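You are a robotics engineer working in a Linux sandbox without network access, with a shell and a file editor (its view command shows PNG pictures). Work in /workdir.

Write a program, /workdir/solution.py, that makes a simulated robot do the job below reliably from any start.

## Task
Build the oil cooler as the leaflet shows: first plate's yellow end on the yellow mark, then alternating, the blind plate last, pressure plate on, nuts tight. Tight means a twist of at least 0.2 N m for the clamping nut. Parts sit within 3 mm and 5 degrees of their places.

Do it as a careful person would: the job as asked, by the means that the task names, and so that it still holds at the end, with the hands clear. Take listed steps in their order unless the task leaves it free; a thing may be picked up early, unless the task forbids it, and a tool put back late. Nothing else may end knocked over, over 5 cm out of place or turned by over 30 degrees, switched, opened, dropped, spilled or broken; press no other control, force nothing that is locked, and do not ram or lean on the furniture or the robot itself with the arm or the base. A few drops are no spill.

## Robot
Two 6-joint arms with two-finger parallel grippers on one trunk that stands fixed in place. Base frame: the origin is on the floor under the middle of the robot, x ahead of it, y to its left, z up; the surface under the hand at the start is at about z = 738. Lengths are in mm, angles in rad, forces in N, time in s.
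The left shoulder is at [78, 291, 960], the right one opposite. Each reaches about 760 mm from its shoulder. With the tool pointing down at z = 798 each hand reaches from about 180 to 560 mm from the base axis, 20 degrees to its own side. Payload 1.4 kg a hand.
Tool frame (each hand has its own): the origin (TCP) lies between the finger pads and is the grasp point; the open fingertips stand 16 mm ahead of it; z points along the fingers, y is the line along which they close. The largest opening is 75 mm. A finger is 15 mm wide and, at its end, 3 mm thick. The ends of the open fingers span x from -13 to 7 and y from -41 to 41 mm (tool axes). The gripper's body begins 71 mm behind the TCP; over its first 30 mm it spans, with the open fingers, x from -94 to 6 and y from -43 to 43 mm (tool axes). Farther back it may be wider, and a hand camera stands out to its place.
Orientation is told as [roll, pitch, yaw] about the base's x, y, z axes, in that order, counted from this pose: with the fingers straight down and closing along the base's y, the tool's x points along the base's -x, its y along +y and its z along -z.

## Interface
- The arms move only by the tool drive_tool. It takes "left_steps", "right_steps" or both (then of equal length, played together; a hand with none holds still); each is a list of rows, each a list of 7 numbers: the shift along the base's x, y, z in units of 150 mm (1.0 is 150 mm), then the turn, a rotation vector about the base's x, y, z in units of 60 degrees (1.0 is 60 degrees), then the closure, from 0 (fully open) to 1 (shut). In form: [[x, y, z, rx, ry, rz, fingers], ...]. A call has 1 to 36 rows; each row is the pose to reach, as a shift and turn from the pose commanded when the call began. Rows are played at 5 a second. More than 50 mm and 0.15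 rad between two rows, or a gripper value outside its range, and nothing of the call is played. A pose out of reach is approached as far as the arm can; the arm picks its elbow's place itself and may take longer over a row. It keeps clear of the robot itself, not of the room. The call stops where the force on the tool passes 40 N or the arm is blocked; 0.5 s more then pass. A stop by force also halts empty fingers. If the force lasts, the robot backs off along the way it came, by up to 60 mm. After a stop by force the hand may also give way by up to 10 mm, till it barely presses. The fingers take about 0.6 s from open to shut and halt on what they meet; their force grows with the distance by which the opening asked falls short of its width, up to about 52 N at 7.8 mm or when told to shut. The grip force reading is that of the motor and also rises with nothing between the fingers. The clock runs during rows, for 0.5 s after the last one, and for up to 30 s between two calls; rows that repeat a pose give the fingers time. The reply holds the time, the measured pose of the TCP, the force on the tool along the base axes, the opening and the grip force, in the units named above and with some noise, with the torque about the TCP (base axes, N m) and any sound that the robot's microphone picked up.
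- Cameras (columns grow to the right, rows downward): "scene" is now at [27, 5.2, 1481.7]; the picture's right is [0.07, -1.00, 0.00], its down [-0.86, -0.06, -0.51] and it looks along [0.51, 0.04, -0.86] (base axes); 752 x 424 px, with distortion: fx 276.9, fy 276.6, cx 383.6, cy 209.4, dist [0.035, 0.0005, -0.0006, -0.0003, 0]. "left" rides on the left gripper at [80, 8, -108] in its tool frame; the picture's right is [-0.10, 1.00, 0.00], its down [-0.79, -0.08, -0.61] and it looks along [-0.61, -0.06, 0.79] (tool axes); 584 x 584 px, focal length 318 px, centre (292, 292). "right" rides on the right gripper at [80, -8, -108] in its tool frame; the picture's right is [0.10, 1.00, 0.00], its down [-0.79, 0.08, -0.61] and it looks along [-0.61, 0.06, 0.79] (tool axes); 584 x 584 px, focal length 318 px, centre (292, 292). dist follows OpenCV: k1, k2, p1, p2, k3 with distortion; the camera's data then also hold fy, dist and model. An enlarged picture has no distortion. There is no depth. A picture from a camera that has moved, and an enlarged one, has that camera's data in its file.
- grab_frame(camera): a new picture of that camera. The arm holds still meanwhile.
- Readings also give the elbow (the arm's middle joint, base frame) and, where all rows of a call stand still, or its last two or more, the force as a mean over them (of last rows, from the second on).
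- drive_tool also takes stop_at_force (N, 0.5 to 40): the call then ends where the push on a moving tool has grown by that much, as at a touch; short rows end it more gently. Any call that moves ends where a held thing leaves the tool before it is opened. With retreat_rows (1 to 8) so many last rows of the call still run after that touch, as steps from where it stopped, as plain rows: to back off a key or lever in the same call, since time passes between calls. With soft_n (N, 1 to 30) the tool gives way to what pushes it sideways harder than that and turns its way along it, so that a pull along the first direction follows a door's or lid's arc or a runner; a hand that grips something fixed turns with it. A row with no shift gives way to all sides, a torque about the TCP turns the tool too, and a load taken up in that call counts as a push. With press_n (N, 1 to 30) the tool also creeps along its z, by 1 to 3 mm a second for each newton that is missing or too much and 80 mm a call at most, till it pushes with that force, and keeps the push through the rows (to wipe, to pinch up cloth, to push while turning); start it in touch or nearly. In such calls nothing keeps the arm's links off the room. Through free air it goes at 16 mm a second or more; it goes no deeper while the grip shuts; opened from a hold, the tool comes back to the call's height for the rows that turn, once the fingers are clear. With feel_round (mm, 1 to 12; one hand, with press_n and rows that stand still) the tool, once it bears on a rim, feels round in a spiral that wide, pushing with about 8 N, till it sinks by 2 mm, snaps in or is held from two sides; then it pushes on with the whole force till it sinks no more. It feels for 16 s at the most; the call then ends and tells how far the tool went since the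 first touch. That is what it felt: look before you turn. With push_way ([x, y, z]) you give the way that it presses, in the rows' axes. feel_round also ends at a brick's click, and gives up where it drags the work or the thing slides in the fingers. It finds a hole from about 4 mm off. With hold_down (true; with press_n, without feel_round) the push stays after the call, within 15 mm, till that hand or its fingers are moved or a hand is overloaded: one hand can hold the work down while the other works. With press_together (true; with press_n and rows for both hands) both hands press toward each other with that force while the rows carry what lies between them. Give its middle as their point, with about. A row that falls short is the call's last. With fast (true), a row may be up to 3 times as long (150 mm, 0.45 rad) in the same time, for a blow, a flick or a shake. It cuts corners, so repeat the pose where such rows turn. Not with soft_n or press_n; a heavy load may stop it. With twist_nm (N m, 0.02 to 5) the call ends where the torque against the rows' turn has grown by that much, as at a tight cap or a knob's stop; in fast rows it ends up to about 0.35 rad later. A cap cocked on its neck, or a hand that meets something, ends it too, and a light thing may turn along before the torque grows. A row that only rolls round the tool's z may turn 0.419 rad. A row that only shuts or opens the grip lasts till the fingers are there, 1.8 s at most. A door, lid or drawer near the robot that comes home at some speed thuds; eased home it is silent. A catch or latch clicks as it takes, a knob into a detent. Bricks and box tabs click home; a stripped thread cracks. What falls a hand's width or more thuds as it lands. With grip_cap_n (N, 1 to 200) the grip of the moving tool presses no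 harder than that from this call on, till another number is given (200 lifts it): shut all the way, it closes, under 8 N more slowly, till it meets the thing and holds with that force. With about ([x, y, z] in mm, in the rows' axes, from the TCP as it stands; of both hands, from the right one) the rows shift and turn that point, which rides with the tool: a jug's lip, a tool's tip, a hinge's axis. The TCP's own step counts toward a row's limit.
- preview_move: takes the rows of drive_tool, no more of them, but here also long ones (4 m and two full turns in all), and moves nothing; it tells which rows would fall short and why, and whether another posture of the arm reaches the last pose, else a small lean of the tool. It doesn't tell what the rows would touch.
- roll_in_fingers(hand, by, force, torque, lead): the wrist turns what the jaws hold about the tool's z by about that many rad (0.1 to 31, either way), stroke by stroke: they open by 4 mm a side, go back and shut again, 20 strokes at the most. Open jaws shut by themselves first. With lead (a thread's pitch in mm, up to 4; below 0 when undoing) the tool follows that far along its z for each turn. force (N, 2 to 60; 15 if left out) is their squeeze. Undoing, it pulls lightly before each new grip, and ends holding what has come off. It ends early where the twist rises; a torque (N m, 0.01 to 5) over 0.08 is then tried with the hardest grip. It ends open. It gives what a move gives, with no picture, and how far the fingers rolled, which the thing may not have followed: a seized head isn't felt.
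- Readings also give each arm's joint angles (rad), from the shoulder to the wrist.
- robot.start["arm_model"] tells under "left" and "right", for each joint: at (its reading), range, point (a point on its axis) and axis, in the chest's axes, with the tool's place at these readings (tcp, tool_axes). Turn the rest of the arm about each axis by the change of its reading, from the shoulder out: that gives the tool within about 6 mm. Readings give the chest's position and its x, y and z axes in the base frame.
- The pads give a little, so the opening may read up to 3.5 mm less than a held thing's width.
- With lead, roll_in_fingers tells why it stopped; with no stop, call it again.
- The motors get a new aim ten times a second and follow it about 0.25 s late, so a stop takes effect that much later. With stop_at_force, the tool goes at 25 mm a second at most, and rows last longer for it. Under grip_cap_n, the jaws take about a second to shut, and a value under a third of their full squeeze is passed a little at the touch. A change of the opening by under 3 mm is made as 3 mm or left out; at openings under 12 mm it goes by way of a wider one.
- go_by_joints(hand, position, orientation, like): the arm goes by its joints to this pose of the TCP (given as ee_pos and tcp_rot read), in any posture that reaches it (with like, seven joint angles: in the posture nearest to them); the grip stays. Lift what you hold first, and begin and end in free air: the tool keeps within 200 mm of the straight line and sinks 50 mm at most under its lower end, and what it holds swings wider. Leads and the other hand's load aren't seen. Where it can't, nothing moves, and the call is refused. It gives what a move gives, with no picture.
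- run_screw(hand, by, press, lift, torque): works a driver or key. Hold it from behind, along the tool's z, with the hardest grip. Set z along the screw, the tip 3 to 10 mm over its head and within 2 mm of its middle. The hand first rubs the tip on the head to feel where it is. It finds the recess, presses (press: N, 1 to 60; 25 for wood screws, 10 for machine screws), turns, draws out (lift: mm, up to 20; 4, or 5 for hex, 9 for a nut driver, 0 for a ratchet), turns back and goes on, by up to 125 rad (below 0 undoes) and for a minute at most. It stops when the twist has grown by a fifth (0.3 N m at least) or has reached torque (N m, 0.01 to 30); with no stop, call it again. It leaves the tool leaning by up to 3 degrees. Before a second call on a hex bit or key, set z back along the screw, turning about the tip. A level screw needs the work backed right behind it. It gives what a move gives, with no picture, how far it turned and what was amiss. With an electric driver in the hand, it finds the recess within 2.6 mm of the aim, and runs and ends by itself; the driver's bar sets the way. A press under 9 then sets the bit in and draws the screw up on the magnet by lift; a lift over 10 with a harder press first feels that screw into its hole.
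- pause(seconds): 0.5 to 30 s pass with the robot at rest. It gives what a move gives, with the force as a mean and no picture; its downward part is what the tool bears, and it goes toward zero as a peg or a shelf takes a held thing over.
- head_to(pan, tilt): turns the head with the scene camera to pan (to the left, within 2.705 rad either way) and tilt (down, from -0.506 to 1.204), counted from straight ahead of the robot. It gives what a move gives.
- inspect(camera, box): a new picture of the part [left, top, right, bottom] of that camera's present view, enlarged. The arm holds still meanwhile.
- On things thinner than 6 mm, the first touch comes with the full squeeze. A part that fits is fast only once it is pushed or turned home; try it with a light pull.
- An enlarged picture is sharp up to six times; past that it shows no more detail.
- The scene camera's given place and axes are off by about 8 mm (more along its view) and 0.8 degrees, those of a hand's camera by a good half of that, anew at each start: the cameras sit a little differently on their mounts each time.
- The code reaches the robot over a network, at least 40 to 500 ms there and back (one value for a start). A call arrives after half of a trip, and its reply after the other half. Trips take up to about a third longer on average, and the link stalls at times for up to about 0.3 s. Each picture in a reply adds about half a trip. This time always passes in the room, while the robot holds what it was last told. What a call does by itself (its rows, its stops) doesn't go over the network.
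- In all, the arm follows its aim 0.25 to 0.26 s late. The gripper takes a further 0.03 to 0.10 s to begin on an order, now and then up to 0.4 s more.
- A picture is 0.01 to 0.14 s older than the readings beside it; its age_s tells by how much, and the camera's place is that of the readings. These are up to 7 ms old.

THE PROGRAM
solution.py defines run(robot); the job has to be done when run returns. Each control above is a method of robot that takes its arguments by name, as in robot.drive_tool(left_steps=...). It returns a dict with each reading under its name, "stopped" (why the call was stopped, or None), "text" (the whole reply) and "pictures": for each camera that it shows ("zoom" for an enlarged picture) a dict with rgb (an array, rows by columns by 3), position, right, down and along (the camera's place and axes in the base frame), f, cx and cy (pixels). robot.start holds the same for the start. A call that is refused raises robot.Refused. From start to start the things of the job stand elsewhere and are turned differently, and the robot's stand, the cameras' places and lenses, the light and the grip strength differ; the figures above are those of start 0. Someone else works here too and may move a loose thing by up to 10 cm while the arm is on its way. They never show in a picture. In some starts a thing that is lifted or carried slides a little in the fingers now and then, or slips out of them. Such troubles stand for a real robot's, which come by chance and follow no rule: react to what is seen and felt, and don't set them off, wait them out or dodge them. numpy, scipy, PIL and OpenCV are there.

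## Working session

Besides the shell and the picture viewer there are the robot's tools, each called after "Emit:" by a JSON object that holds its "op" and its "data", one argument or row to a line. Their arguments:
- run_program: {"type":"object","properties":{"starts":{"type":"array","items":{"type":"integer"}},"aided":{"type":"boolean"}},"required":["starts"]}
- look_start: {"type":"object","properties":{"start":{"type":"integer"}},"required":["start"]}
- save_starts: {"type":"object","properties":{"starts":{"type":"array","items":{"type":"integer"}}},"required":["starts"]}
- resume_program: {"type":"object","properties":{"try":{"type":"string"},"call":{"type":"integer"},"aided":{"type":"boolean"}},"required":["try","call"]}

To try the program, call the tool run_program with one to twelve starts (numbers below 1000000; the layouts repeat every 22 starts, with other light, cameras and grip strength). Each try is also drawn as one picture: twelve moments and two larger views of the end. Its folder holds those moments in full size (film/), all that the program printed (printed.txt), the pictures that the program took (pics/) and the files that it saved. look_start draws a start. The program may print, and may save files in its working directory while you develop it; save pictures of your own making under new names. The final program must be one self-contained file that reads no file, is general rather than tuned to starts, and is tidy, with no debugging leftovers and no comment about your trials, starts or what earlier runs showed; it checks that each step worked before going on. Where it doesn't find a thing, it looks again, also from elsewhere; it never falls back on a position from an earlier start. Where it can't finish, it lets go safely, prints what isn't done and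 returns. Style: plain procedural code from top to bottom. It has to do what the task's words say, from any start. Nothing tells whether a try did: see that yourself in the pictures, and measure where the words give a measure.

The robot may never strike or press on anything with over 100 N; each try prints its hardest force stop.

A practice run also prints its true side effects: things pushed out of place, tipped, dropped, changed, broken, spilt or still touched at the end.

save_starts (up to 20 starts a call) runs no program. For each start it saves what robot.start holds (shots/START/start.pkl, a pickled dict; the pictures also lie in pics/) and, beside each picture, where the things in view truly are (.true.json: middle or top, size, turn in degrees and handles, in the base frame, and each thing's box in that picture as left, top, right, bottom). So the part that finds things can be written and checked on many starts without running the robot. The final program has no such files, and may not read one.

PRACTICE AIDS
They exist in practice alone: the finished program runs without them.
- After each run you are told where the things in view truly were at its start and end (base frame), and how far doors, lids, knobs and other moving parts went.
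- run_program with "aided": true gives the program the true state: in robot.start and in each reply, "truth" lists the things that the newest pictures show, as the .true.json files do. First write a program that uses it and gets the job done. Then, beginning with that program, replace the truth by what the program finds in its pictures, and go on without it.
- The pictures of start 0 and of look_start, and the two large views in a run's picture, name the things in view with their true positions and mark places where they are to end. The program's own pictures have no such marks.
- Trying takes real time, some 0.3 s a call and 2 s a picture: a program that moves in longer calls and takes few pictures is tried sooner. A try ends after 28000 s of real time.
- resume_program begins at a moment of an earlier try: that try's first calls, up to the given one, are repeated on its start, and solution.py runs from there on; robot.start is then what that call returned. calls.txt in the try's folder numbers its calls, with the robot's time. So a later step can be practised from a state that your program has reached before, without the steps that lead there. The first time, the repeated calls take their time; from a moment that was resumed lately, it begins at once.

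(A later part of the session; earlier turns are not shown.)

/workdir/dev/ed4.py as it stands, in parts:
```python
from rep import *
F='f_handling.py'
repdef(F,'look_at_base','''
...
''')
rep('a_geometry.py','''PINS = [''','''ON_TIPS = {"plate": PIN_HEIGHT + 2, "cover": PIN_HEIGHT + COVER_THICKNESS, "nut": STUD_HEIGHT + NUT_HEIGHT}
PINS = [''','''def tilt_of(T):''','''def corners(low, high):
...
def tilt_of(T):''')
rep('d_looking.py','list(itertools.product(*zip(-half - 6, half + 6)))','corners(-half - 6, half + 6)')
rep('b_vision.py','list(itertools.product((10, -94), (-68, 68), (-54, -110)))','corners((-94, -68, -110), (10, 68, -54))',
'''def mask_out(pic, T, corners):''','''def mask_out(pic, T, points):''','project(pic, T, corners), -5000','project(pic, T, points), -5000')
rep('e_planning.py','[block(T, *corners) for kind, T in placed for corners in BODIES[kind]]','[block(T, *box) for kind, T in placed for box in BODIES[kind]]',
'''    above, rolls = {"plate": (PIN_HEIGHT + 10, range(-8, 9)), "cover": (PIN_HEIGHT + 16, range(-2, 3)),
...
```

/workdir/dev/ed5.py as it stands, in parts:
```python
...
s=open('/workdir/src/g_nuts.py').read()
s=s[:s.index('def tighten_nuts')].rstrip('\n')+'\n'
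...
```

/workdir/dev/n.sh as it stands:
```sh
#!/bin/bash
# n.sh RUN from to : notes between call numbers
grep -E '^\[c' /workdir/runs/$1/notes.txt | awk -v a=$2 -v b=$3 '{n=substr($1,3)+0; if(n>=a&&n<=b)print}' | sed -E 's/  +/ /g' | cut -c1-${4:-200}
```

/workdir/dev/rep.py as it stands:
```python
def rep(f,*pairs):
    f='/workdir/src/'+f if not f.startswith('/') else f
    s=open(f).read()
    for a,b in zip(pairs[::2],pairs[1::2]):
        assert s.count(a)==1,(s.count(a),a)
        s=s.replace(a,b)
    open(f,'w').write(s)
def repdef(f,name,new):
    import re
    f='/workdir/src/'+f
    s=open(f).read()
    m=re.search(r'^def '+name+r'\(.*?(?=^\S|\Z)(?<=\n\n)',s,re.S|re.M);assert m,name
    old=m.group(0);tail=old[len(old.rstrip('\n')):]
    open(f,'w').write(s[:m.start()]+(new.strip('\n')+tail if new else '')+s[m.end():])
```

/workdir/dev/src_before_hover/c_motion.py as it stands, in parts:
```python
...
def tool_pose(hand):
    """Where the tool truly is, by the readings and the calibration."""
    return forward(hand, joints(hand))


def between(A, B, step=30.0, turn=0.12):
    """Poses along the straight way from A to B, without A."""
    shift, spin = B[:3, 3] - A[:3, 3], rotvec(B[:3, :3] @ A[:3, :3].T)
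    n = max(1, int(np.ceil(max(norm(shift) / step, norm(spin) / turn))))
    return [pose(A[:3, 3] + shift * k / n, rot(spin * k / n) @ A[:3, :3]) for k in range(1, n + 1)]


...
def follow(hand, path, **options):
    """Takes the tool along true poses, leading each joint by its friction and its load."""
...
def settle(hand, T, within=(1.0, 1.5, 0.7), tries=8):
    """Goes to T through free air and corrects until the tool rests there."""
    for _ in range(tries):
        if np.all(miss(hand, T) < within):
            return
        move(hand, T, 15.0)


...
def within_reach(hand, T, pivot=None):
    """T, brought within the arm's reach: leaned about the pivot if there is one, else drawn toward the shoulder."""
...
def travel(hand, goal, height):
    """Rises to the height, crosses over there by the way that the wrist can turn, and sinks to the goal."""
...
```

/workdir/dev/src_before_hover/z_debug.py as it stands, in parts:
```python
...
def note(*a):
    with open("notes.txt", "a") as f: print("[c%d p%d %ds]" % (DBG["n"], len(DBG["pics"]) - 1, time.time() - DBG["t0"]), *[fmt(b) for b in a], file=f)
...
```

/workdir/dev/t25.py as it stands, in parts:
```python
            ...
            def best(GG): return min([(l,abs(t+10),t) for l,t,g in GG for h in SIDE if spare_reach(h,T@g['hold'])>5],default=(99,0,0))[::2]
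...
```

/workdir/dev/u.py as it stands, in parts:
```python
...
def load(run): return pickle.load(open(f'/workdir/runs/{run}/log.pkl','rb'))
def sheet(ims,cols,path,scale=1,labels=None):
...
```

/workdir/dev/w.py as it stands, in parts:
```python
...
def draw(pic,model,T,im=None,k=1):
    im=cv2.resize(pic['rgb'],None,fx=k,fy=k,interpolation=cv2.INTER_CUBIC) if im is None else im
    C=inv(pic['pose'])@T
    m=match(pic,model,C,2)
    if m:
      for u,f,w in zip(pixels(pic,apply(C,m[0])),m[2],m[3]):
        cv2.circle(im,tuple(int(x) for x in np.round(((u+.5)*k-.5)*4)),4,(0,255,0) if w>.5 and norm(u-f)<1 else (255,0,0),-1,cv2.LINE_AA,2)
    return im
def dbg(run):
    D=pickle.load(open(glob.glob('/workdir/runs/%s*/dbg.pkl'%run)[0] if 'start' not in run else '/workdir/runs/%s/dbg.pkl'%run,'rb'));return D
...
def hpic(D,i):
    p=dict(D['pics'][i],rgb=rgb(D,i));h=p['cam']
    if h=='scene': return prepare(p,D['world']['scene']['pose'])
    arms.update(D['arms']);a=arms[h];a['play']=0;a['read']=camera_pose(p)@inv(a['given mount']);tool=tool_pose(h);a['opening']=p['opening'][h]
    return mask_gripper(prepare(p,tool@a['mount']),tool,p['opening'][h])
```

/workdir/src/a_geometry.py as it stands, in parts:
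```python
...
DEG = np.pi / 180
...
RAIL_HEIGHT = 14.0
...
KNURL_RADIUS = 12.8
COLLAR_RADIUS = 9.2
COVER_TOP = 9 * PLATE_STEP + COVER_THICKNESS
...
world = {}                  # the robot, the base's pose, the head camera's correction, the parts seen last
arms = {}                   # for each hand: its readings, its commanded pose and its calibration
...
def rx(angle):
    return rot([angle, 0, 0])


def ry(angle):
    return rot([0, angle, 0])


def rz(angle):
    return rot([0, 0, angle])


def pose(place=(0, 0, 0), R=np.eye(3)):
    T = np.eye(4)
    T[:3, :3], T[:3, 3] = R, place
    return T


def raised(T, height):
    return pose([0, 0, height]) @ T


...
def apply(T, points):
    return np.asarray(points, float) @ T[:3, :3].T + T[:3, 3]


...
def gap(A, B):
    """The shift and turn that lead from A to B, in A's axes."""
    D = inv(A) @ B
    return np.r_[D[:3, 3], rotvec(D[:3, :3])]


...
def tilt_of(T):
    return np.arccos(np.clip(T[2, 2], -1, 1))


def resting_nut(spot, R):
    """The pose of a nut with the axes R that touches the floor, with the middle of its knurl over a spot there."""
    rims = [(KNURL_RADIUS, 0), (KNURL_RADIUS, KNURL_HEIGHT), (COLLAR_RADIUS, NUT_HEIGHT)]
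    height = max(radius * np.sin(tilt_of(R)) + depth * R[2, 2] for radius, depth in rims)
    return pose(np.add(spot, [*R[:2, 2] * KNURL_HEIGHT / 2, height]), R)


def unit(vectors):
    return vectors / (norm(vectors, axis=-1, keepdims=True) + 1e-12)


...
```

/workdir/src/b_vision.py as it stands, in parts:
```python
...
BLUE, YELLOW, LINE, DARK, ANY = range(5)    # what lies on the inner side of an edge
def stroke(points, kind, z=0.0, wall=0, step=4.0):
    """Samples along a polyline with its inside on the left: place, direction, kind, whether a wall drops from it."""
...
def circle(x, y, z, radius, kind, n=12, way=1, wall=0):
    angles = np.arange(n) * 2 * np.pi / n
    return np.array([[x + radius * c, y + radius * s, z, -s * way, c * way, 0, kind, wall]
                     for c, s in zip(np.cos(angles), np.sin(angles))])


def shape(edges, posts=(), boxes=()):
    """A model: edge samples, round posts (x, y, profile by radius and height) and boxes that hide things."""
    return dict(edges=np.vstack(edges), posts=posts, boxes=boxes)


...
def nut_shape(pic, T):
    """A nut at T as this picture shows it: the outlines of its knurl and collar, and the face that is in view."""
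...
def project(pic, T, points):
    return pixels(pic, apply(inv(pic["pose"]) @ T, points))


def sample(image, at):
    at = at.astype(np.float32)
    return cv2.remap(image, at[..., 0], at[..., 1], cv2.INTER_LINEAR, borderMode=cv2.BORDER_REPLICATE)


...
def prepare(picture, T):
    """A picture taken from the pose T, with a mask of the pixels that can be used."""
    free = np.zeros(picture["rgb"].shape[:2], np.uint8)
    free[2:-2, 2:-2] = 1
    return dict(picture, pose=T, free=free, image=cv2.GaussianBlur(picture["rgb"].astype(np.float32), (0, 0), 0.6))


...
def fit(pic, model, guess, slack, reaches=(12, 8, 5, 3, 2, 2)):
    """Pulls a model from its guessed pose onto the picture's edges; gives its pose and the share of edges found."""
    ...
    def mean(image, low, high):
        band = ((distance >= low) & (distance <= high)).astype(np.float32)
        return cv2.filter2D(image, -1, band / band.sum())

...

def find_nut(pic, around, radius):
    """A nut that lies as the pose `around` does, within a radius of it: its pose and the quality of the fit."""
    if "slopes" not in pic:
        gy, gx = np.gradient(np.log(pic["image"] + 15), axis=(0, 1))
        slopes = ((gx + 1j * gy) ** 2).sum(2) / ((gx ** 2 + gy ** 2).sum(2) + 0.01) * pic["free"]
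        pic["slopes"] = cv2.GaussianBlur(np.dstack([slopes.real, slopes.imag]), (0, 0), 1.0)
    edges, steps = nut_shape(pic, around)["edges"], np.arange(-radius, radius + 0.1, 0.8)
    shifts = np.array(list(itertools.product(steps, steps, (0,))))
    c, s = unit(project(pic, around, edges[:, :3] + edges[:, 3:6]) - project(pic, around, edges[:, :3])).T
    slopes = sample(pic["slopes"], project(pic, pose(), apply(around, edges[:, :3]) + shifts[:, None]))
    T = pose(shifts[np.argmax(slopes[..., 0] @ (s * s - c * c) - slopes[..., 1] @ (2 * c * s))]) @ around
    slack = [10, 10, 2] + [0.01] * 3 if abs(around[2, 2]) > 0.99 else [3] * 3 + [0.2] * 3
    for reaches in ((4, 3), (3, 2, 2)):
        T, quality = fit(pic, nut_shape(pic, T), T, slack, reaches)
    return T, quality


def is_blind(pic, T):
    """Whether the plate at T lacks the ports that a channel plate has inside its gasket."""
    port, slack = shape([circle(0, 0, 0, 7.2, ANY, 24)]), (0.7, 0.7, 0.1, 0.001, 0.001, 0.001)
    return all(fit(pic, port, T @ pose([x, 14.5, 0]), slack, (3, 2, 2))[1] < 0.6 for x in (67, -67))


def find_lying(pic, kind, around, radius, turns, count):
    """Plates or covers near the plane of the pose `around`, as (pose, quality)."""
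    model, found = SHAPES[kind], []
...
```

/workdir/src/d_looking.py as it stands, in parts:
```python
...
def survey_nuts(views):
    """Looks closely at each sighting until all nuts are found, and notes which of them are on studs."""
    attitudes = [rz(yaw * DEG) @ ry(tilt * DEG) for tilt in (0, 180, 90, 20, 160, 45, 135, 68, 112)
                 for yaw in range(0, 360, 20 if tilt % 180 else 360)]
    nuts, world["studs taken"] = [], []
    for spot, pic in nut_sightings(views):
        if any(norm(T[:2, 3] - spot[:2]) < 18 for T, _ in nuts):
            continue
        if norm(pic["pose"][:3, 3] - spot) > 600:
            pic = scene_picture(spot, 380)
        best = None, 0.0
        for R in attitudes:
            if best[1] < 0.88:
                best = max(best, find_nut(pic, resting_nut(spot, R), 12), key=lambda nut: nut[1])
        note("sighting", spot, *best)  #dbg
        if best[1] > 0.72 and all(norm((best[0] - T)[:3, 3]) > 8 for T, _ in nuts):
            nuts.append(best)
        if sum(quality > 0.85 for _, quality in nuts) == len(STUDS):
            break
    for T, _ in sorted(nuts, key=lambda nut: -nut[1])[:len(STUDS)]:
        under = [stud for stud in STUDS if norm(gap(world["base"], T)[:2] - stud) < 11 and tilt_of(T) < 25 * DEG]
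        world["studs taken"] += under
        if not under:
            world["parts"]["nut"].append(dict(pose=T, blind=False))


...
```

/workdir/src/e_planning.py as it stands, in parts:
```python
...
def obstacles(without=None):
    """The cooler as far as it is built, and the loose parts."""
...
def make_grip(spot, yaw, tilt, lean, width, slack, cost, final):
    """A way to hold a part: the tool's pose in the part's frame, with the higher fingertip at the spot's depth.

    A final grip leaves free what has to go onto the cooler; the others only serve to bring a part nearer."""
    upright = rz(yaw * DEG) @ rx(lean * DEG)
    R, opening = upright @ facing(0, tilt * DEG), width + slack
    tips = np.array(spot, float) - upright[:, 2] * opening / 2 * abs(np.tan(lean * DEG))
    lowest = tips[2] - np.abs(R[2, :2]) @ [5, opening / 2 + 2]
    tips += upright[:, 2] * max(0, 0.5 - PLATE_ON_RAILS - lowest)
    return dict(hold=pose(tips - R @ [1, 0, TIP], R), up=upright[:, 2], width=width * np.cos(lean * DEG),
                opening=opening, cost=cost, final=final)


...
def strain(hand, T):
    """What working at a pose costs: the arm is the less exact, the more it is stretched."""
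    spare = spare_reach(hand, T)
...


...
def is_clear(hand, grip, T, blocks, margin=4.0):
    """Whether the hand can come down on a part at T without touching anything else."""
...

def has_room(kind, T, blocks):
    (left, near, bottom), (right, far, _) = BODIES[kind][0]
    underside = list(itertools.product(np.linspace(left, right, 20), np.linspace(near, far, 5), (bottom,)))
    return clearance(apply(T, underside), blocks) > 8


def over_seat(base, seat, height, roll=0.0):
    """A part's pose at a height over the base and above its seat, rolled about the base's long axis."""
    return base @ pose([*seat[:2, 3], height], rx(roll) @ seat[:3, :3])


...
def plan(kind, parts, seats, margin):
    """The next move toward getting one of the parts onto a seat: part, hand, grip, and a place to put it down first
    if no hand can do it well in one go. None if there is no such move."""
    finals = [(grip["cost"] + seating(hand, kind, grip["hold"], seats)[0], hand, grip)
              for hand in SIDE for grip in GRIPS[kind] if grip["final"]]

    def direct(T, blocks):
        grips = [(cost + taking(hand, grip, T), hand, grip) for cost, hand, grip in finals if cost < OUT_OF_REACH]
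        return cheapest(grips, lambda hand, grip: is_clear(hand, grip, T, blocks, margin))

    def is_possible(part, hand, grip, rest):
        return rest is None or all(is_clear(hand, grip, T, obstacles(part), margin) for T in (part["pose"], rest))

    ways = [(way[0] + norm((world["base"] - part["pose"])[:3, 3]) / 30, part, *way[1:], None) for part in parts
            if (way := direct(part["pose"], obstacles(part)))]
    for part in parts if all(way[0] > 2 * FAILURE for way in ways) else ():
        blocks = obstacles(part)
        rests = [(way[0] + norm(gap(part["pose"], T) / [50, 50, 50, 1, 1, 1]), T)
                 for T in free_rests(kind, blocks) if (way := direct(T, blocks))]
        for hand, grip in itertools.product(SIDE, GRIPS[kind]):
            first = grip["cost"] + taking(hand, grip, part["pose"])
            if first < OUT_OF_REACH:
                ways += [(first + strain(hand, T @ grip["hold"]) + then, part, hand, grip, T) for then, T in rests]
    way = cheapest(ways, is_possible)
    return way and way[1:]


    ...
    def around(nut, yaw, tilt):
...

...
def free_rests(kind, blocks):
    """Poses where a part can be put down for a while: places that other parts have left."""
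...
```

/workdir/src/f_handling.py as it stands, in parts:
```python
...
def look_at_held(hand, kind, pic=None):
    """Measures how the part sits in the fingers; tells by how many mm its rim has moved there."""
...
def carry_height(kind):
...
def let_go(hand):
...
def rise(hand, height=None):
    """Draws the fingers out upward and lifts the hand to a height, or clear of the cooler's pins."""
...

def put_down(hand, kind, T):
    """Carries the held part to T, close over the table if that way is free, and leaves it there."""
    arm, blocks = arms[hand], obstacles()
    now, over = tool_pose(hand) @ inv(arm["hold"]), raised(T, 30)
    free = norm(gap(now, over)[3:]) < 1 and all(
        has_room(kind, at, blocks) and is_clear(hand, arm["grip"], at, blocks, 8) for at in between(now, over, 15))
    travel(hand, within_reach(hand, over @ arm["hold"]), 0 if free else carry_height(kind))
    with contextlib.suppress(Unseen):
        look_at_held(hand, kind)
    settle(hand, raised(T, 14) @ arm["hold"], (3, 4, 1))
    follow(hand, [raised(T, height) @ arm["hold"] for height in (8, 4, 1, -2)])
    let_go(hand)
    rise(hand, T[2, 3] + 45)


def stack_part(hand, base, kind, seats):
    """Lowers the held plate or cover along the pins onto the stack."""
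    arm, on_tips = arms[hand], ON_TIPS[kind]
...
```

View /workdir/dev/a.png

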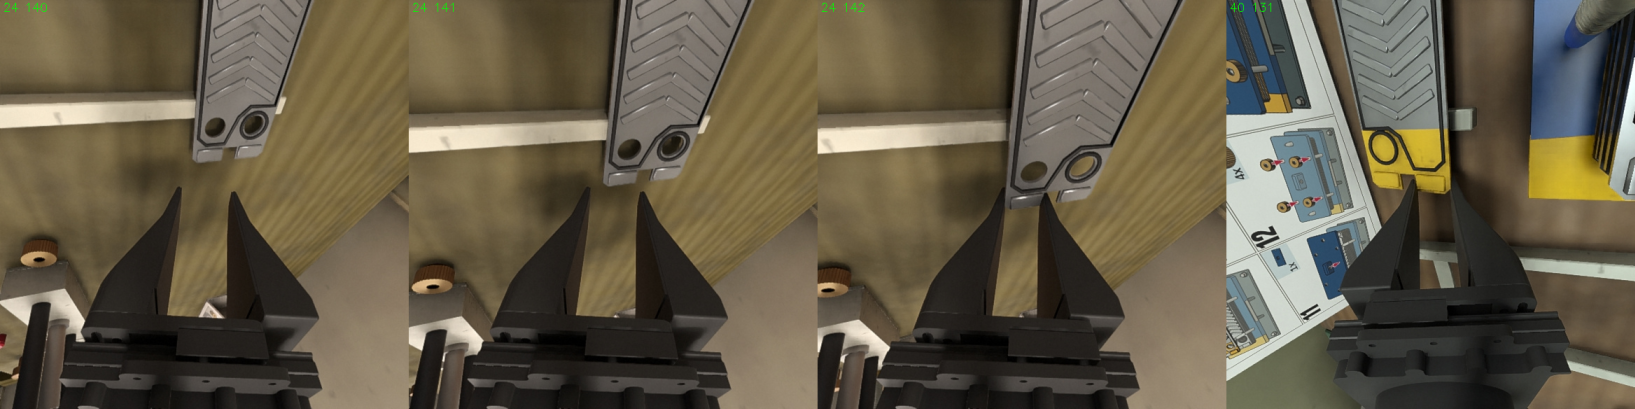

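```bash
cd /workdir/dev && ./n.sh 033_start39 560 760 170 | grep -v "sighting" | head -40; ./n.sh 033_start39 560 760 170 | grep "sighting" | awk '{print}' | grep -E "\[ ?(39|40)[0-9]\.[0-9]+ -(9|10|11)" | head; cat rep.py
```

```text
[c560 p159 977s] lying nut [ 0.72 1.18 0.3 -0.38 0.13 0.03] 0.97
[c564 p159 979s] down [0.31 1.45 0.05] 5.62
[c565 p159 980s] shut 24.90 26.00
[c567 p160 982s] held nut [-0.2 -0.48 -0.03 -0.33 0.36 0.05] 1.00 24.90
[c568 p160 984s] STOPPED left time_s: 854.9
[c568 p160 984s] TROUBLE the left arm was stopped: stopped in row 4 (left hand): the held thing left the tool; the commanded pose is now the measured one (((503.00, 153.0
[c600 p189 1090s] SURVEY ((plate, ()), (cover, ()), (nut, (([ 452.43 -249.58 749.72 0.05 0.06 -0.01], False), ([ 339.97 -287.48 734.85 179.89 -0.11 -179.99], False)))) ((
[c600 p189 1091s] PLAN nut [52. 37. 60.] [ 452.43 -249.58 749.72 0.05 0.06 -0.01] right [ -6.18 3.57 1.07 180. 40. 150. ] 
[c602 p190 1095s] base [ 2.31 1.02 -0.96 0.19 -0.36 0.09] 0.92
[c611 p191 1100s] base [ 2.27 0.91 0.27 0.32 -0.58 -0.07] 0.90
[c613 p192 1103s] lying nut [-3.76 -1.36 -2.89 -0.21 0.29 0. ] 0.87
[c617 p193 1106s] lying nut [-0.15 1.27 0.89 -0.15 0.26 0.02] 0.95
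[c626 p193 1111s] down [0.38 0.3 0.2 ] 234.29
[c627 p193 1112s] shut 24.90 26.00
[c629 p194 1114s] held nut [ 1.16 0.54 -0.13 -0.27 0.09 -0.07] 1.00 24.90
[c631 p195 1120s] held nut [-0.21 0.1 0.05 -0.01 0.09 0.01] 1.00 24.90
[c632 p196 1121s] base [ 1.74 1.44 0.09 -0.25 0.09 -0.24] 0.89
[c632 p196 1121s] nut at [-3.62 4.19 10.1 ] (((540.00, 206.00, 837.00), 163.00, 0))
[c642 p197 1131s] held nut [ 0.52 -0.31 -0.08 0.71 0.83 0.04] 1.00 24.90
[c643 p198 1132s] base [ 1.11 1.7 1.7 -0.08 -0.11 -0.31] 0.93
[c643 p198 1132s] nut at [ 1.1 -1.84 -7.23] (((540.00, 206.00, 837.00), 163.00, 0))
[c647 p199 1137s] base [-0.58 0.81 0.84 0.25 0.41 -0.23] 0.85
[c647 p199 1137s] GAP [-0.23 -0.1 6.77] 1.00 (((540.00, 206.00, 837.00), 163.00, 0))
[c650 p200 1140s] lying nut [-0.84 0.03 -0.02 0.21 0.05 0. ] 0.99
[c655 p200 1151s] stroke 207.71 [0.06] 56.10
[c659 p200 1164s] stroke 208.04 [0.06] 56.00
[c663 p200 1176s] stroke 207.95 [0.07] 56.20
[c667 p200 1189s] stroke 207.62 [0.06] 55.80
[c671 p200 1201s] stroke 207.73 [0.06] 55.40
[c675 p200 1212s] stroke 207.53 [0.07] 55.90
[c679 p200 1224s] stroke 207.16 [0.07] 55.80
[c683 p200 1238s] stroke 207.73 [0.05] 55.70
[c687 p200 1252s] stroke 207.77 [0.1] 55.90
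[c691 p200 1260s] stroke 79.87 [0.07] 55.50
[c695 p201 1265s] base [-0.52 0.81 0.91 0.2 0.31 -0.18] 0.89
[c695 p201 1265s] GAP [-0.24 -0.1 0.1 ] 0.97 (((540.00, 206.00, 837.00), 163.00, 0))
[c695 p201 1265s] CHECKPOINT 14
[c695 p201 1266s] PLAN nut [-52. 37. 60.] [ 339.97 -287.48 734.85 179.89 -0.11 -179.99] right [ 4.36 4.36 -14.31 -0. -42.15 45.01] [ 389.91 -114.86 747.47 114.48 -42.3 -2
[c697 p202 1270s] lying nut [ 3.84 -2.37 3.24 -0.07 0.44 -0.03] 0.78
[c700 p203 1272s] lying nut [-0.09 1.52 -0.68 0.18 0.36 0.03] 0.74
[c742 p232 1391s] sighting [ 393. -102.78 735.28] [ 402.08 -110.92 751.77 -2.48 74.28 -80.78] 0.50
def rep(f,*pairs):
    f='/workdir/src/'+f if not f.startswith('/') else f
    s=open(f).read()
    for a,b in zip(pairs[::2],pairs[1::2]):
        assert s.count(a)==1,(s.count(a),a)
        s=s.replace(a,b)
    open(f,'w').write(s)
def repdef(f,name,new):
    import re
    f='/workdir/src/'+f
    s=open(f).read()
    m=re.search(r'^def '+name+r'\(.*?(?=^\S|\Z)(?<=\n\n)',s,re.S|re.M);assert m,name
    old=m.group(0);tail=old[len(old.rstrip('\n')):]
    open(f,'w').write(s[:m.start()]+(new.strip('\n')+tail if new else '')+s[m.end():])
```

```bash
cd /workdir/dev && cat > t62.py <<'E'
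from w import *
D=dbg('033_start39');world.update(D['world'])
def crop(pic,T,model,k=5,h=32):
    u=project(pic,T,[0,0,-6]).round().astype(int);im=draw(pic,model,T,k=k)
    h=int(h*pic['f']/norm(T[:3,3]-pic['pose'][:3,3])/1.5)
    return cv2.resize(im[max(0,(u[1]-h)*k):(u[1]+h)*k,max(0,(u[0]-h)*k):(u[0]+h)*k],(360,360))
ims=[];lab=[]
pic=hpic(D,232);spot=np.array([393,-102.78,735.28])
print([t for t in D['truth'] if 'nut' in t['name']][-2:], world['table'])
res=[]
for tilt in (90,68,112):
  for yaw in range(0,360,20):
    T,q=find_nut(pic,resting_nut(spot,rz(yaw*DEG)@ry(tilt*DEG)),12);res.append((q,tilt,yaw,T))
for q,t,y,T in sorted(res,key=lambda r:-r[0])[:4]:
    print(q,t,y,T[:3,3],T[:3,2]);ims.append(crop(pic,T,nut_shape(pic,T)));lab.append('%.2f'%q)
for i in (202,203):
    pic=hpic(D,i);T,q=find_nut(pic,pose([337,-287,733],rx(np.pi)),15);print(q,T[:3,3]);ims.append(crop(pic,T,nut_shape(pic,T)));lab.append('%.2f'%q)
sheet(ims,3,'a.png',1,lab)
E
python t62.py
```

```text
[{'name': 'clamping nut', 'centre': [398.0, -102.0, 746.0], 'size': [26.0, 26.0, 16.0], 'yaw': 16.0, 'tilt': 90, 'foot_top_z': [732.0, 761.0]}, {'name': 'clamping nut', 'centre': [466.0, 204.0, 838.0], 'size': [26.0, 26.0, 16.0], 'yaw': -167.0, 'tilt': 0, 'foot_top_z': [830.0, 846.0]}] 735.2819512846135
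0.4882817566394806 90 280 [ 391.15 -111.26  748.13] [ 0.2  -0.98  0.01]
0.48273611068725586 68 280 [ 402.11 -110.86  751.74] [ 0.2  -0.94  0.28]
0.4684353768825531 90 100 [387.64 -99.66 748.  ] [-0.14  0.99  0.  ]
0.45497947931289673 90 300 [ 401.02 -108.07  748.52] [ 0.4  -0.91  0.02]
0.7769657969474792 [ 336.17 -289.98  731.58]
0.7315176129341125 [ 336.22 -288.81  732.36]
```

View /workdir/dev/a.png

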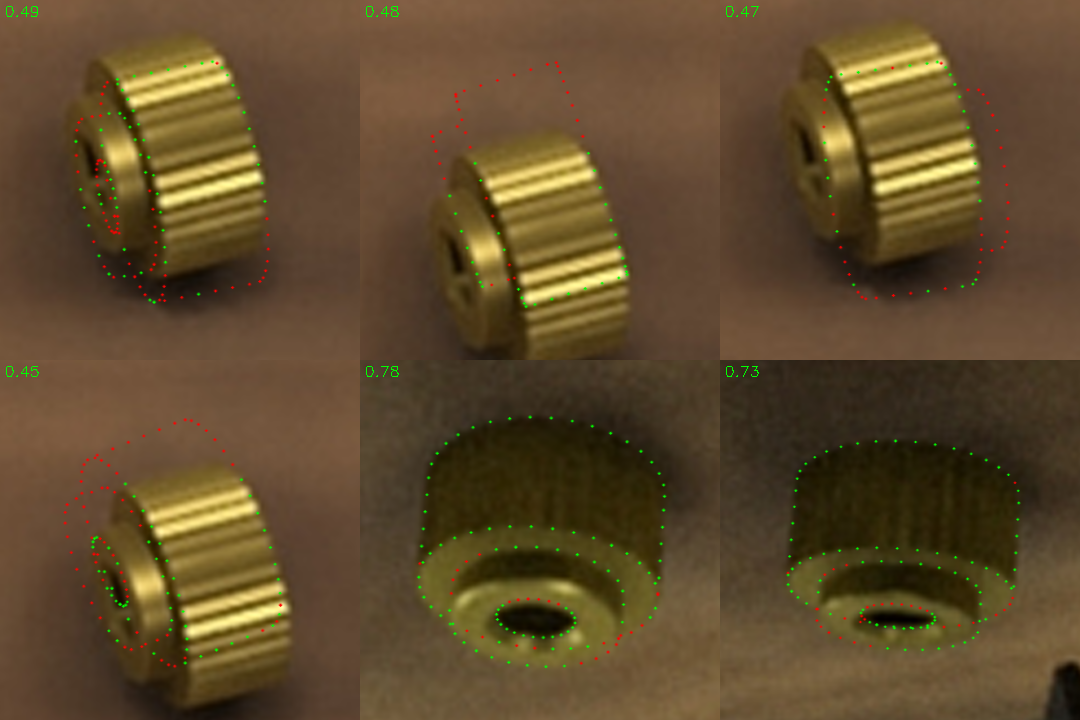

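```bash
cd /workdir/dev && cat > nutset.py <<'E'
# collects survey sightings (picture, spot, truth) from runs
from w import *
import re
def arr(s): return np.array(s.split(),float)
S=[]
for d in sorted(sum([glob.glob('/workdir/runs/%s*'%r) for r in sys.argv[2:]],[])):
    run=d.split('/')[-1]
    try: N=open(d+'/notes.txt').read();D=dbg(run)
    except Exception as e: continue
    seen=[]
    for p,spot,T,q in re.findall(r' p(\d+) \d+s\] sighting \[(.*?)\] \[(.*?)\] ([\d.]+)',N):
        p=int(p);spot=arr(spot);P=D['pics'][p]
        if P['cam']!='scene' or not P['truth']: continue
        pic=hpic(D,p)
        if norm(project(pic,pose(),spot)-[376,212])>100: continue
        nuts=[t for t in P['truth'] if 'clamping nut' in t['name'] and norm(np.array(t['centre'][:2])-spot[:2])<34]
        t=min(nuts,key=lambda t:norm(np.array(t['centre'][:2])-spot[:2])) if nuts else None
        tilt=t['tilt'] if t else None
        if any(norm(spot-s)<15 and tilt==tt for s,tt in seen): continue
        seen.append((spot,tilt))
        S.append(dict(run=run,p=p,P={k:v for k,v in P.items() if k!='truth'},pose=pic['pose'],spot=spot,truth=t,q=float(q)))
pickle.dump(S,open(sys.argv[1],'wb'))
from collections import Counter
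print(Counter(s['truth'] and s['truth']['tilt'] for s in S))
E
python nutset.py nuts1.pkl 029 03
```

```text
Counter({None: 329, 0: 126, 90: 7, 180: 2})
```

```bash
cd /workdir/dev && cat > t63.py <<'E'
from w import *
S=pickle.load(open(sys.argv[1],'rb'))
old=find_nut
def new(pic, around, radius):
    if "slopes" not in pic:
        logs = np.log(pic["image"] + 15)
        gy, gx = np.gradient(logs, axis=(0, 1))
        slopes = ((gx + 1j * gy) ** 2).sum(2) / ((gx ** 2 + gy ** 2).sum(2) + 0.01) * pic["free"]
        pic["slopes"] = cv2.GaussianBlur(np.dstack([slopes.real, slopes.imag]), (0, 0), 1.0)
        pic["brass"] = cv2.GaussianBlur(logs[..., 1] - logs[..., 2], (0, 0), 1.0)
    edges, steps = nut_shape(pic, around)["edges"], np.arange(-radius, radius + 0.1, 0.8)
    shifts = np.array(list(itertools.product(steps, steps, (0,))))
    c, s = unit(project(pic, around, edges[:, :3] + edges[:, 3:6]) - project(pic, around, edges[:, :3])).T
    at = project(pic, pose(), apply(around, edges[:, :3]) + shifts[:, None])
    slopes = sample(pic["slopes"], at)
    rim = at[:, cv2.convexHull(np.float32(at[0]), returnPoints=False).ravel()]
    inward = 0.12 * (rim.mean(1, keepdims=True) - rim)
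    brass = np.clip((sample(pic["brass"], rim + inward) - sample(pic["brass"], rim - inward)) / 0.25, -1, 1).mean(1)
    k=np.argmax((slopes[..., 0] @ (s * s - c * c) - slopes[..., 1] @ (2 * c * s)) / len(edges) + brass)
    T = pose(shifts[k]) @ around
    slack = [10, 10, 2] + [0.01] * 3 if abs(around[2, 2]) > 0.99 else [3] * 3 + [0.2] * 3
    for reaches in ((4, 3), (3, 2, 2)):
        T, quality = fit(pic, nut_shape(pic, T), T, slack, reaches)
    return T, quality, brass[k]
def crop(pic,T,model,k=5,h=32,w=200):
    u=project(pic,T,[0,0,-6]).round().astype(int);im=draw(pic,model,T,k=k)
    h=int(h*pic['f']/norm(T[:3,3]-pic['pose'][:3,3])/1.5)
    return cv2.resize(im[max(0,(u[1]-h)*k):(u[1]+h)*k,max(0,(u[0]-h)*k):(u[0]+h)*k],(w,w))
attitudes = [rz(yaw * DEG) @ ry(tilt * DEG) for tilt in (0, 180, 90, 20, 160, 45, 135, 68, 112) for yaw in range(0, 360, 20 if tilt % 180 else 360)]
def best_of(f,s):
    pic=prepare(dict(s['P'],rgb=cv2.imdecode(s['P']['rgb'],1)[...,::-1].copy()),s['pose']);best=None,0.0
    for R in attitudes:
        if best[1]<0.88: best=max(best,f(pic,resting_nut(s['spot'],R),12),key=lambda n:n[1])
    return pic,best
if __name__=='__main__':
  ims=[];lab=[]
  sel=[s for s in S if s['truth'] and (s['truth']['tilt'] or s['q']<0.88)]+sorted([s for s in S if not s['truth']],key=lambda s:-s['q'])[:12]
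  for s in sel:
    pic,b=best_of(new,s)
    ims.append(crop(pic,b[0],nut_shape(pic,b[0])));lab.append('%s %.2f>%.2f b%.2f t%d'%(s['truth'] and s['truth']['tilt'],s['q'],b[1],b[2],tilt_of(b[0])/DEG))
  sheet(ims,8,'a.png',1,lab)
E
time python t63.py nuts1.pkl
```

```text
real	1m12.204s
user	1m12.144s
sys	0m0.692s
```

View /workdir/dev/a.png

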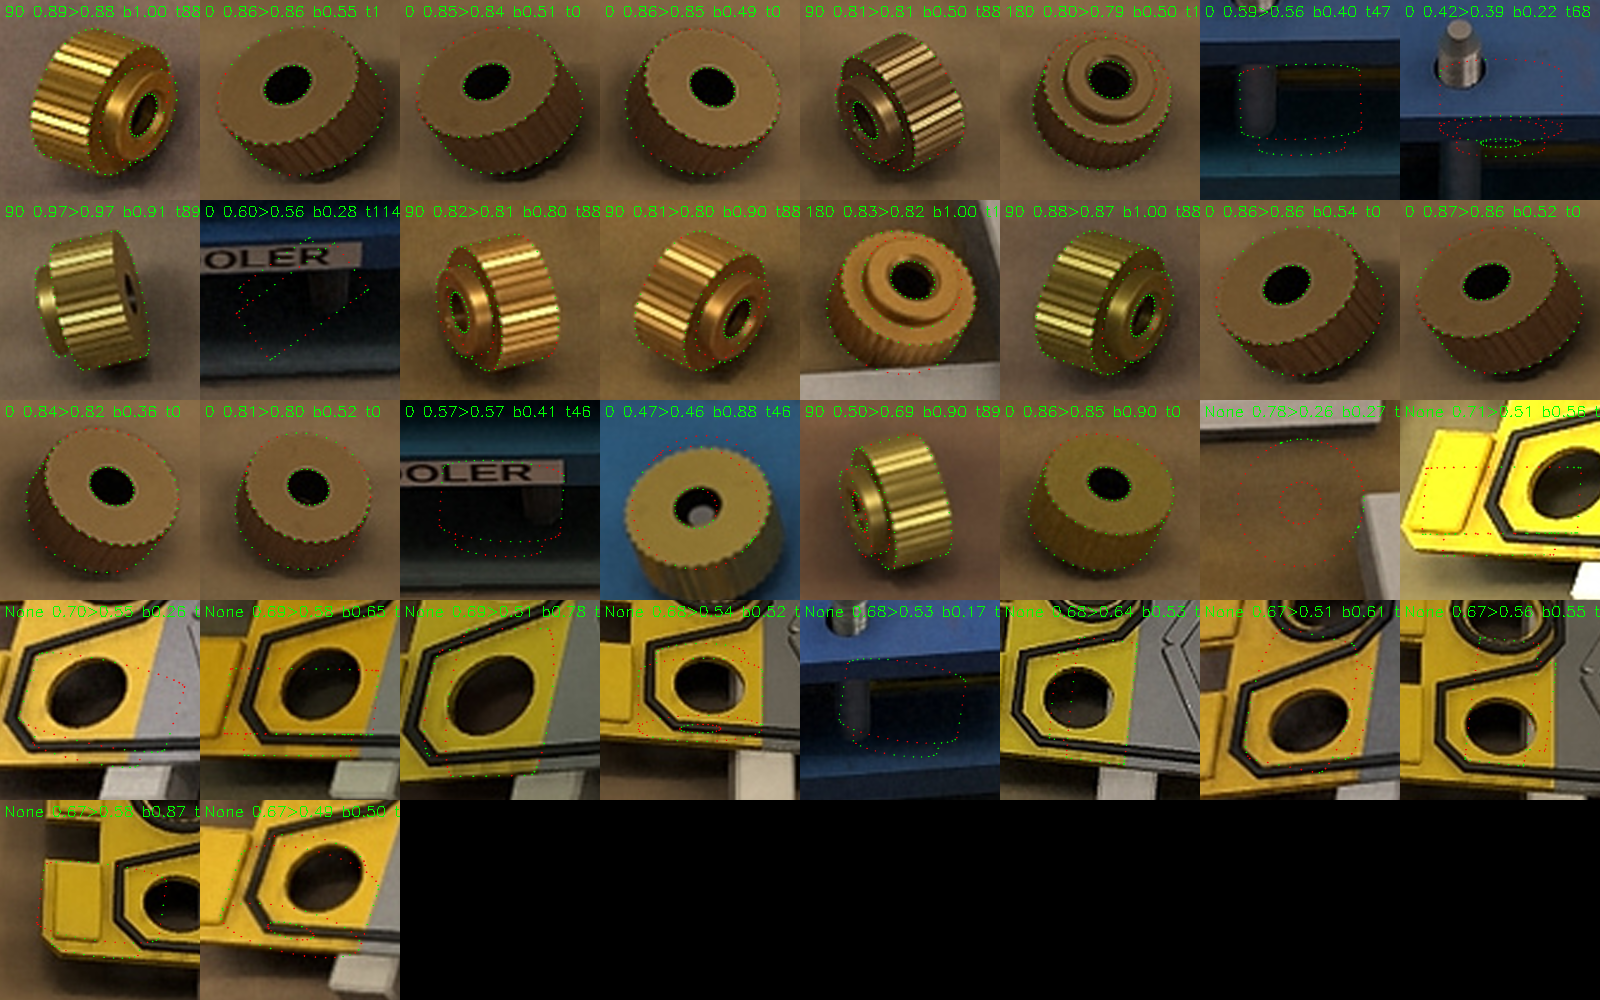

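```bash
cd /workdir/dev && cat > t64.py <<'E'
from t63 import *
import w
sel=[s for s in S if s['truth'] and s['truth']['tilt']]
F=[best_of(new,s) for s in sel];F=[(p,b[0]) for p,b in F]
D=dbg('033_start39')
for i in (202,203):
    pic=hpic(D,i);F.append((pic,find_nut(pic,pose([337,-287,733],rx(np.pi)),15)[0]))
def shp(pic,T,kr,kh,cr,er,ch,md,mr,H=16):
    eye, edges = apply(inv(T), pic["pose"][:3, 3]), []
    for rings in (((kr,0),(kr,kh)),((cr,kh),(cr,H-ch),(er,H))):
        rims = np.vstack([circle(0, 0, -z, radius, ANY, int(3 * radius))[:, :3] for radius,z in rings])
        hull = cv2.convexHull(np.float32(project(pic, T, rims)), returnPoints=False).ravel()
        edges.append(stroke(rims[np.r_[hull, hull[0]]], ANY, step=2))
    if eye[2] > -kh:
        collar = edges[1][:, :3]
        passing = collar - (eye - collar) * (kh + collar[:, 2:]) / (eye - collar)[:, 2:]
        edges[1] = edges[1][norm(passing[:, :2], axis=1) > kr + 2]
    if abs(unit(eye)[2]) > 0.2:
        way, face, mouth = (1, 0, 0) if eye[2] > 0 else (-1, -kh, md - H)
        rim = circle(0, 0, face, kr, ANY, 38)
        edges += [rim[rim[:, :2] @ unit(eye[:2]) > 2], circle(0, 0, mouth, mr if way<0 else 4.2, DARK, 24, way)]
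    return shape(edges)
def ev(x,show=False):
    Q=[];ims=[]
    for pic,T in F:
        slack = [10, 10, 2] + [0.01] * 3 if abs(T[2, 2]) > 0.99 else [3] * 3 + [0.2] * 3
        for r in ((4,3),(3,2,2)): T,q=fit(pic,shp(pic,T,*x),T,slack,r)
        Q.append(q)
        if show: ims.append(crop(pic,T,shp(pic,T,*x),k=8,h=28,w=380))
    if show: sheet(ims,4,'a.png',1,['%.2f'%q for q in Q])
    return np.mean(Q)
x=np.array([12.8,12,9.2,9.0,0.5,1,4.2]);b=ev(x);print(b)
for st in (0.5,0.3,0.15):
  for i in range(len(x)):
    for d in (st,-st):
      while True:
        y=x.copy();y[i]+=d;q=ev(y)
        if q>b+0.001: x,b=y,q
        else: break
  print(x,b)
ev(x,True)
E
time python t64.py nuts1.pkl
```

```text
0.8171575123613531
[12.8 12.   8.7  8.5  0.5  1.   4.2] 0.846006534316323
[12.8 12.   8.7  8.5  0.5  1.   4.2] 0.846006534316323
[12.8 12.   8.7  8.5  0.5  1.   4.2] 0.846006534316323
real	0m21.410s
user	0m21.341s
sys	0m0.433s
```

View /workdir/dev/a.png

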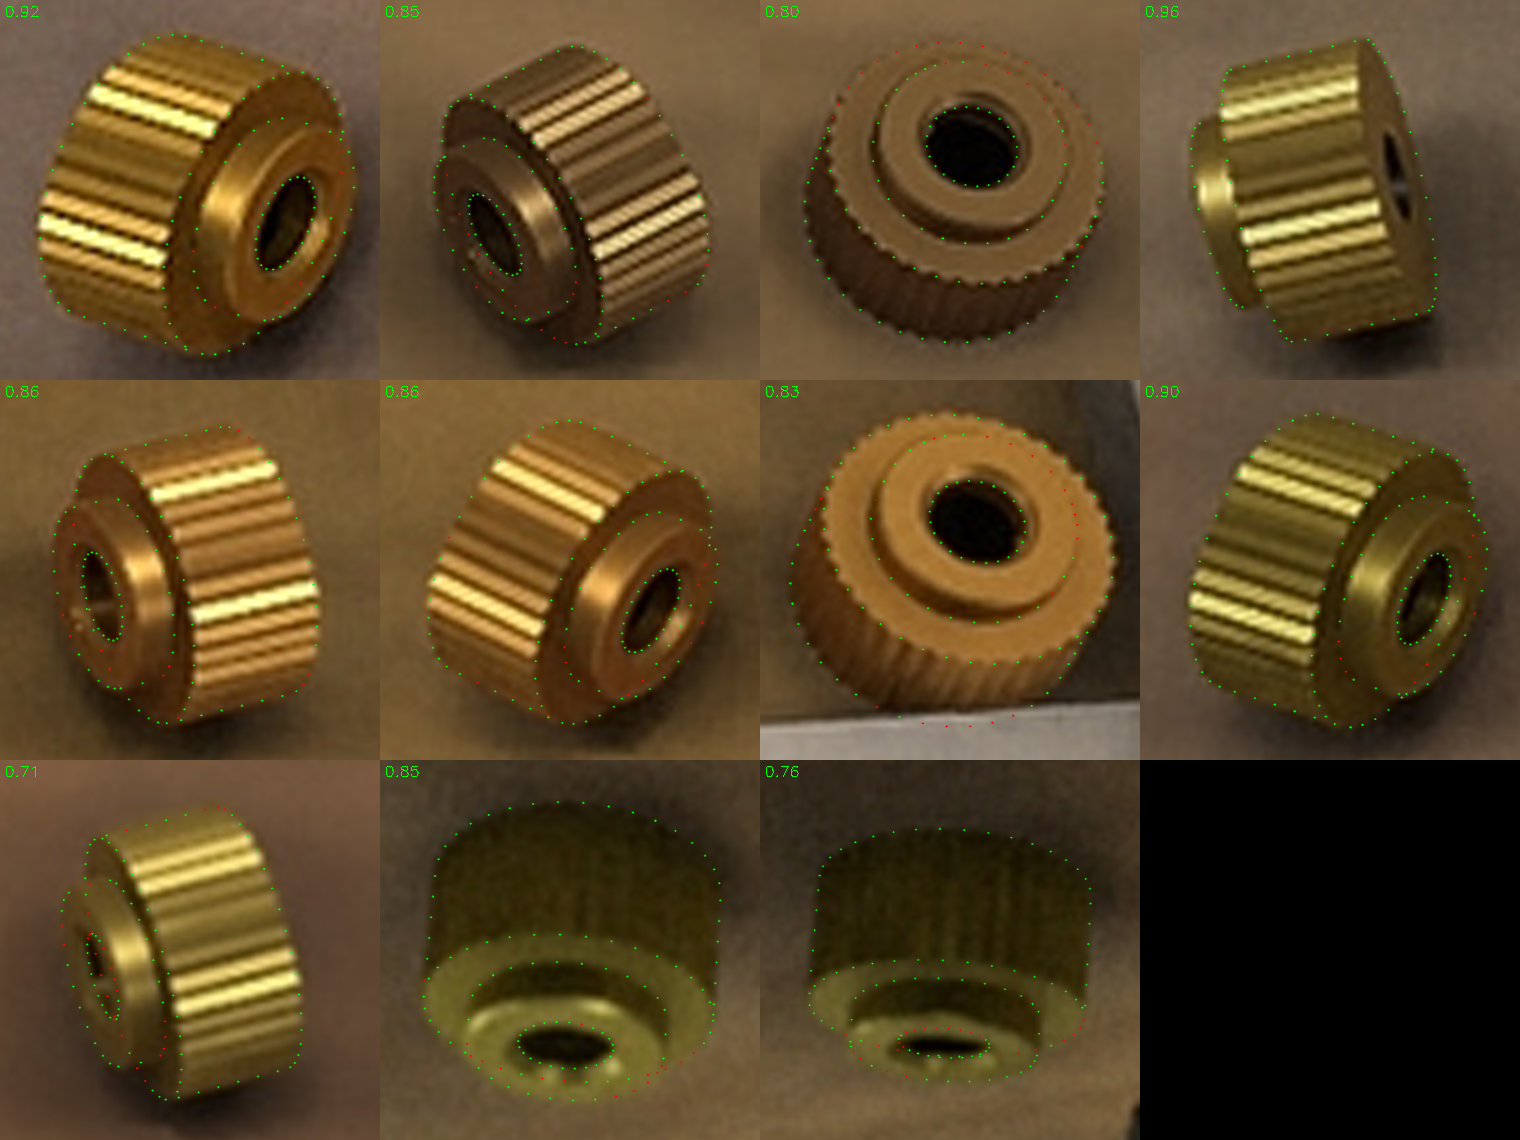

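```bash
cd /workdir/dev && cp -r ../src src_before_low && cat > ed5.py <<'E'
from rep import *
rep('a_geometry.py','COLLAR_RADIUS = 9.2','COLLAR_RADIUS = 8.7')
repdef('b_vision.py','find_nut','''
def find_nut(pic, around, radius):
    """A nut that lies as the pose `around` does, within a radius of it: its pose and the quality of the fit.

    Its outline has to follow edges and to enclose brass, since the glints on the knurl make stronger edges still."""
    if "traits" not in pic:
        logs = np.log(pic["image"] + 15)
        gy, gx = np.gradient(logs, axis=(0, 1))
        slopes = ((gx + 1j * gy) ** 2).sum(2) / ((gx ** 2 + gy ** 2).sum(2) + 0.01) * pic["free"]
        pic["traits"] = cv2.GaussianBlur(np.dstack([slopes.real, slopes.imag, logs[..., 1] - logs[..., 2]]), (0, 0), 1)
    edges, steps = nut_shape(pic, around)["edges"], np.arange(-radius, radius + 0.1, 0.8)
    shifts = np.array(list(itertools.product(steps, steps, (0,))))
    c, s = unit(project(pic, around, edges[:, :3] + edges[:, 3:6]) - project(pic, around, edges[:, :3])).T
    at = project(pic, pose(), apply(around, edges[:, :3]) + shifts[:, None])
    rim = at[:, cv2.convexHull(np.float32(at[0]), returnPoints=False).ravel()]
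    inward = 0.12 * (rim.mean(1, keepdims=True) - rim)
    on, inside, outside = [sample(pic["traits"], places) for places in (at, rim + inward, rim - inward)]
    aligned = on[..., 0] * (s * s - c * c) - on[..., 1] * 2 * c * s
    brassier = np.clip((inside - outside)[..., 2] / 0.25, -1, 1)
    T = pose(shifts[np.argmax(aligned.mean(1) + brassier.mean(1))]) @ around
    slack = [10, 10, 2] + [0.01] * 3 if abs(around[2, 2]) > 0.99 else [3] * 3 + [0.2] * 3
    for reaches in ((4, 3), (3, 2, 2)):
        T, quality = fit(pic, nut_shape(pic, T), T, slack, reaches)
    return T, quality
''')
rep('d_looking.py','best[1] > 0.72 and all','best[1] > 0.65 and all','sum(quality > 0.85 for _, quality in nuts)','sum(quality > 0.78 for _, quality in nuts)')
rep('e_planning.py','opening=opening, cost=cost, final=final)','opening=opening, lean=abs(lean), cost=cost, final=final)',
'''        rests = [(way[0] + norm(gap(part["pose"], T) / [50, 50, 50, 1, 1, 1]), T)
                 for T in free_rests(kind, blocks) if (way := direct(T, blocks))]''',
'''        rests = [(way[0] + norm((T - part["pose"])[:3, 3]) / 50, norm(gap(part["pose"], T)[3:]), T)
                 for T in free_rests(kind, blocks) if (way := direct(T, blocks))]''',
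'''                ways += [(first + strain(hand, T @ grip["hold"]) + then, part, hand, grip, T) for then, T in rests]''',
'''                ways += [(first + turn * (1 + grip["lean"] ** 2 / 10) + strain(hand, T @ grip["hold"]) + then,
                          part, hand, grip, T) for then, turn, T in rests]''',
'''def over_seat(''','''def low_way(hand, kind, grip, hold, A, B, blocks):
    """The tool's path that takes a part from A to B without lifting it further, or None if things are in its way.

    It runs straight, or first along the cooler and past its end."""
    along = world["base"][:3, 0]
    if norm(gap(A, B)[3:]) < 1:
        for share in (0, 1.15, 1):
            corner = pose(share * along * (along @ (B - A)[:3, 3])) @ raised(A, max(0, (B - A)[2, 3]))
            path = [within_reach(hand, T @ hold) for T in between(A, corner, 20) + between(corner, B, 20)]
            if all(has_room(kind, T, blocks, 5) and is_clear(hand, grip, T, blocks) for T in path @ inv(hold)):
                return path
    return None


def over_seat(''','def has_room(kind, T, blocks):','def has_room(kind, T, blocks, margin=8.0):','underside), blocks) > 8','underside), blocks) > margin')
repdef('f_handling.py','put_down','''
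def put_down(hand, kind, T):
    """Carries the held part to T, close over the plates' rails if that way is free, and leaves it there."""
    arm, over = arms[hand], raised(T, 18 if kind == "plate" else 18 + RAIL_HEIGHT)
    path = low_way(hand, kind, arm["grip"], arm["hold"], tool_pose(hand) @ inv(arm["hold"]), over, obstacles())
    note("low way", path is not None)  #dbg
    if path:
        follow(hand, path)
    else:
        travel(hand, within_reach(hand, raised(over, 10) @ arm["hold"]), carry_height(kind))
    with contextlib.suppress(Unseen):
        look_at_held(hand, kind)
    settle(hand, raised(T, 14) @ arm["hold"], (3, 5, 1))
    follow(hand, [raised(T, height) @ arm["hold"] for height in (8, 4, 1, -2)])
    let_go(hand)
    rise(hand, T[2, 3] + 45)
''')
E
python ed5.py; cat t21.py
```

```text
from w import *
Ws=pickle.load(open('t9.pkl','rb'))
for h in SIDE: arms[h]=dict(offsets=np.zeros(6),failed=[])
for s in Ws:
    L=load('008_start%d'%s);tr=L[0]['truth'];B=levelled(Ws[s]);table=[t for t in tr if t['name']=='blind plate'][0]['centre'][2]-16;B[2,3]=table+52
    P=lambda t,z:pose([*t['centre'][:2],table+z],rz(t['yaw']*DEG+np.pi))
    world.update(base=B,table=table,top=None,clutter=(np.zeros(2),np.zeros((3,3),np.float32)),parts=dict(plate=[dict(pose=P(t,16),blind='blind' in t['name']) for t in tr if t['name'] in('blind plate','channel plate')],cover=[dict(pose=P(t,8),blind=False) for t in tr if 'pressure' in t['name']],nut=[dict(pose=P(t,16),blind=False) for t in tr if 'nut' in t['name']]))
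    plates, covers = [[part["pose"] for part in world["parts"][kind]] for kind in ("plate", "cover")]
    world["rests"] = {"plate": plates, "cover": covers, "nut": [T @ pose([x, 0, 8]) for T in covers for x in (-60, 0, 60)]}
    steps=[('plate',k==8,[pose([0,0,4*k+2],rz(k*np.pi))]) for k in range(9)]+[('cover',False,[pose([0,0,44],rz(a)) for a in (0,np.pi)])]+[('nut',False,[pose([*u,60],rz(a*DEG)) for a in range(0,360,15)]) for u in STUDS]
    out=[];t0=time.time()
    for kind,blind,seats in steps:
        for i in range(3):
            try: part,hand,grip,rest=next_move(kind,[p for p in world['parts'][kind] if p['blind']==blind],seats)
            except Trouble as e: out.append('FAIL');break
            if rest is not None: out.append('%s>(%d,%s%d,%d)'%(hand[0],spare_reach(hand,part['pose']@grip['hold']),'em'[int(grip['width']>40)],round(np.arccos(grip['up'][2])/DEG),norm(gap(part['pose'],rest)[3:])/DEG));part['pose']=rest;continue
            c,seat,roll=seating(hand,kind,grip['hold'],seats)
            out.append('%s t%d l%d r%d s%.0f|'%(hand[0].upper(),round(np.arcsin(-grip['hold'][2,0])/DEG),round(np.arccos(grip['up'][2])/DEG),round(roll/DEG),c-.6*abs(roll/DEG)))
            world['parts'][kind]=[p for p in world['parts'][kind] if p is not part]
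            if kind!='nut':world['top']=kind,seat
            break
    print(s,B[:2,3].round(),' '.join(out).replace(' l0','').replace(' r0',''),[len(widest_sweep(u)[1]) for u in STUDS],round(time.time()-t0))
```

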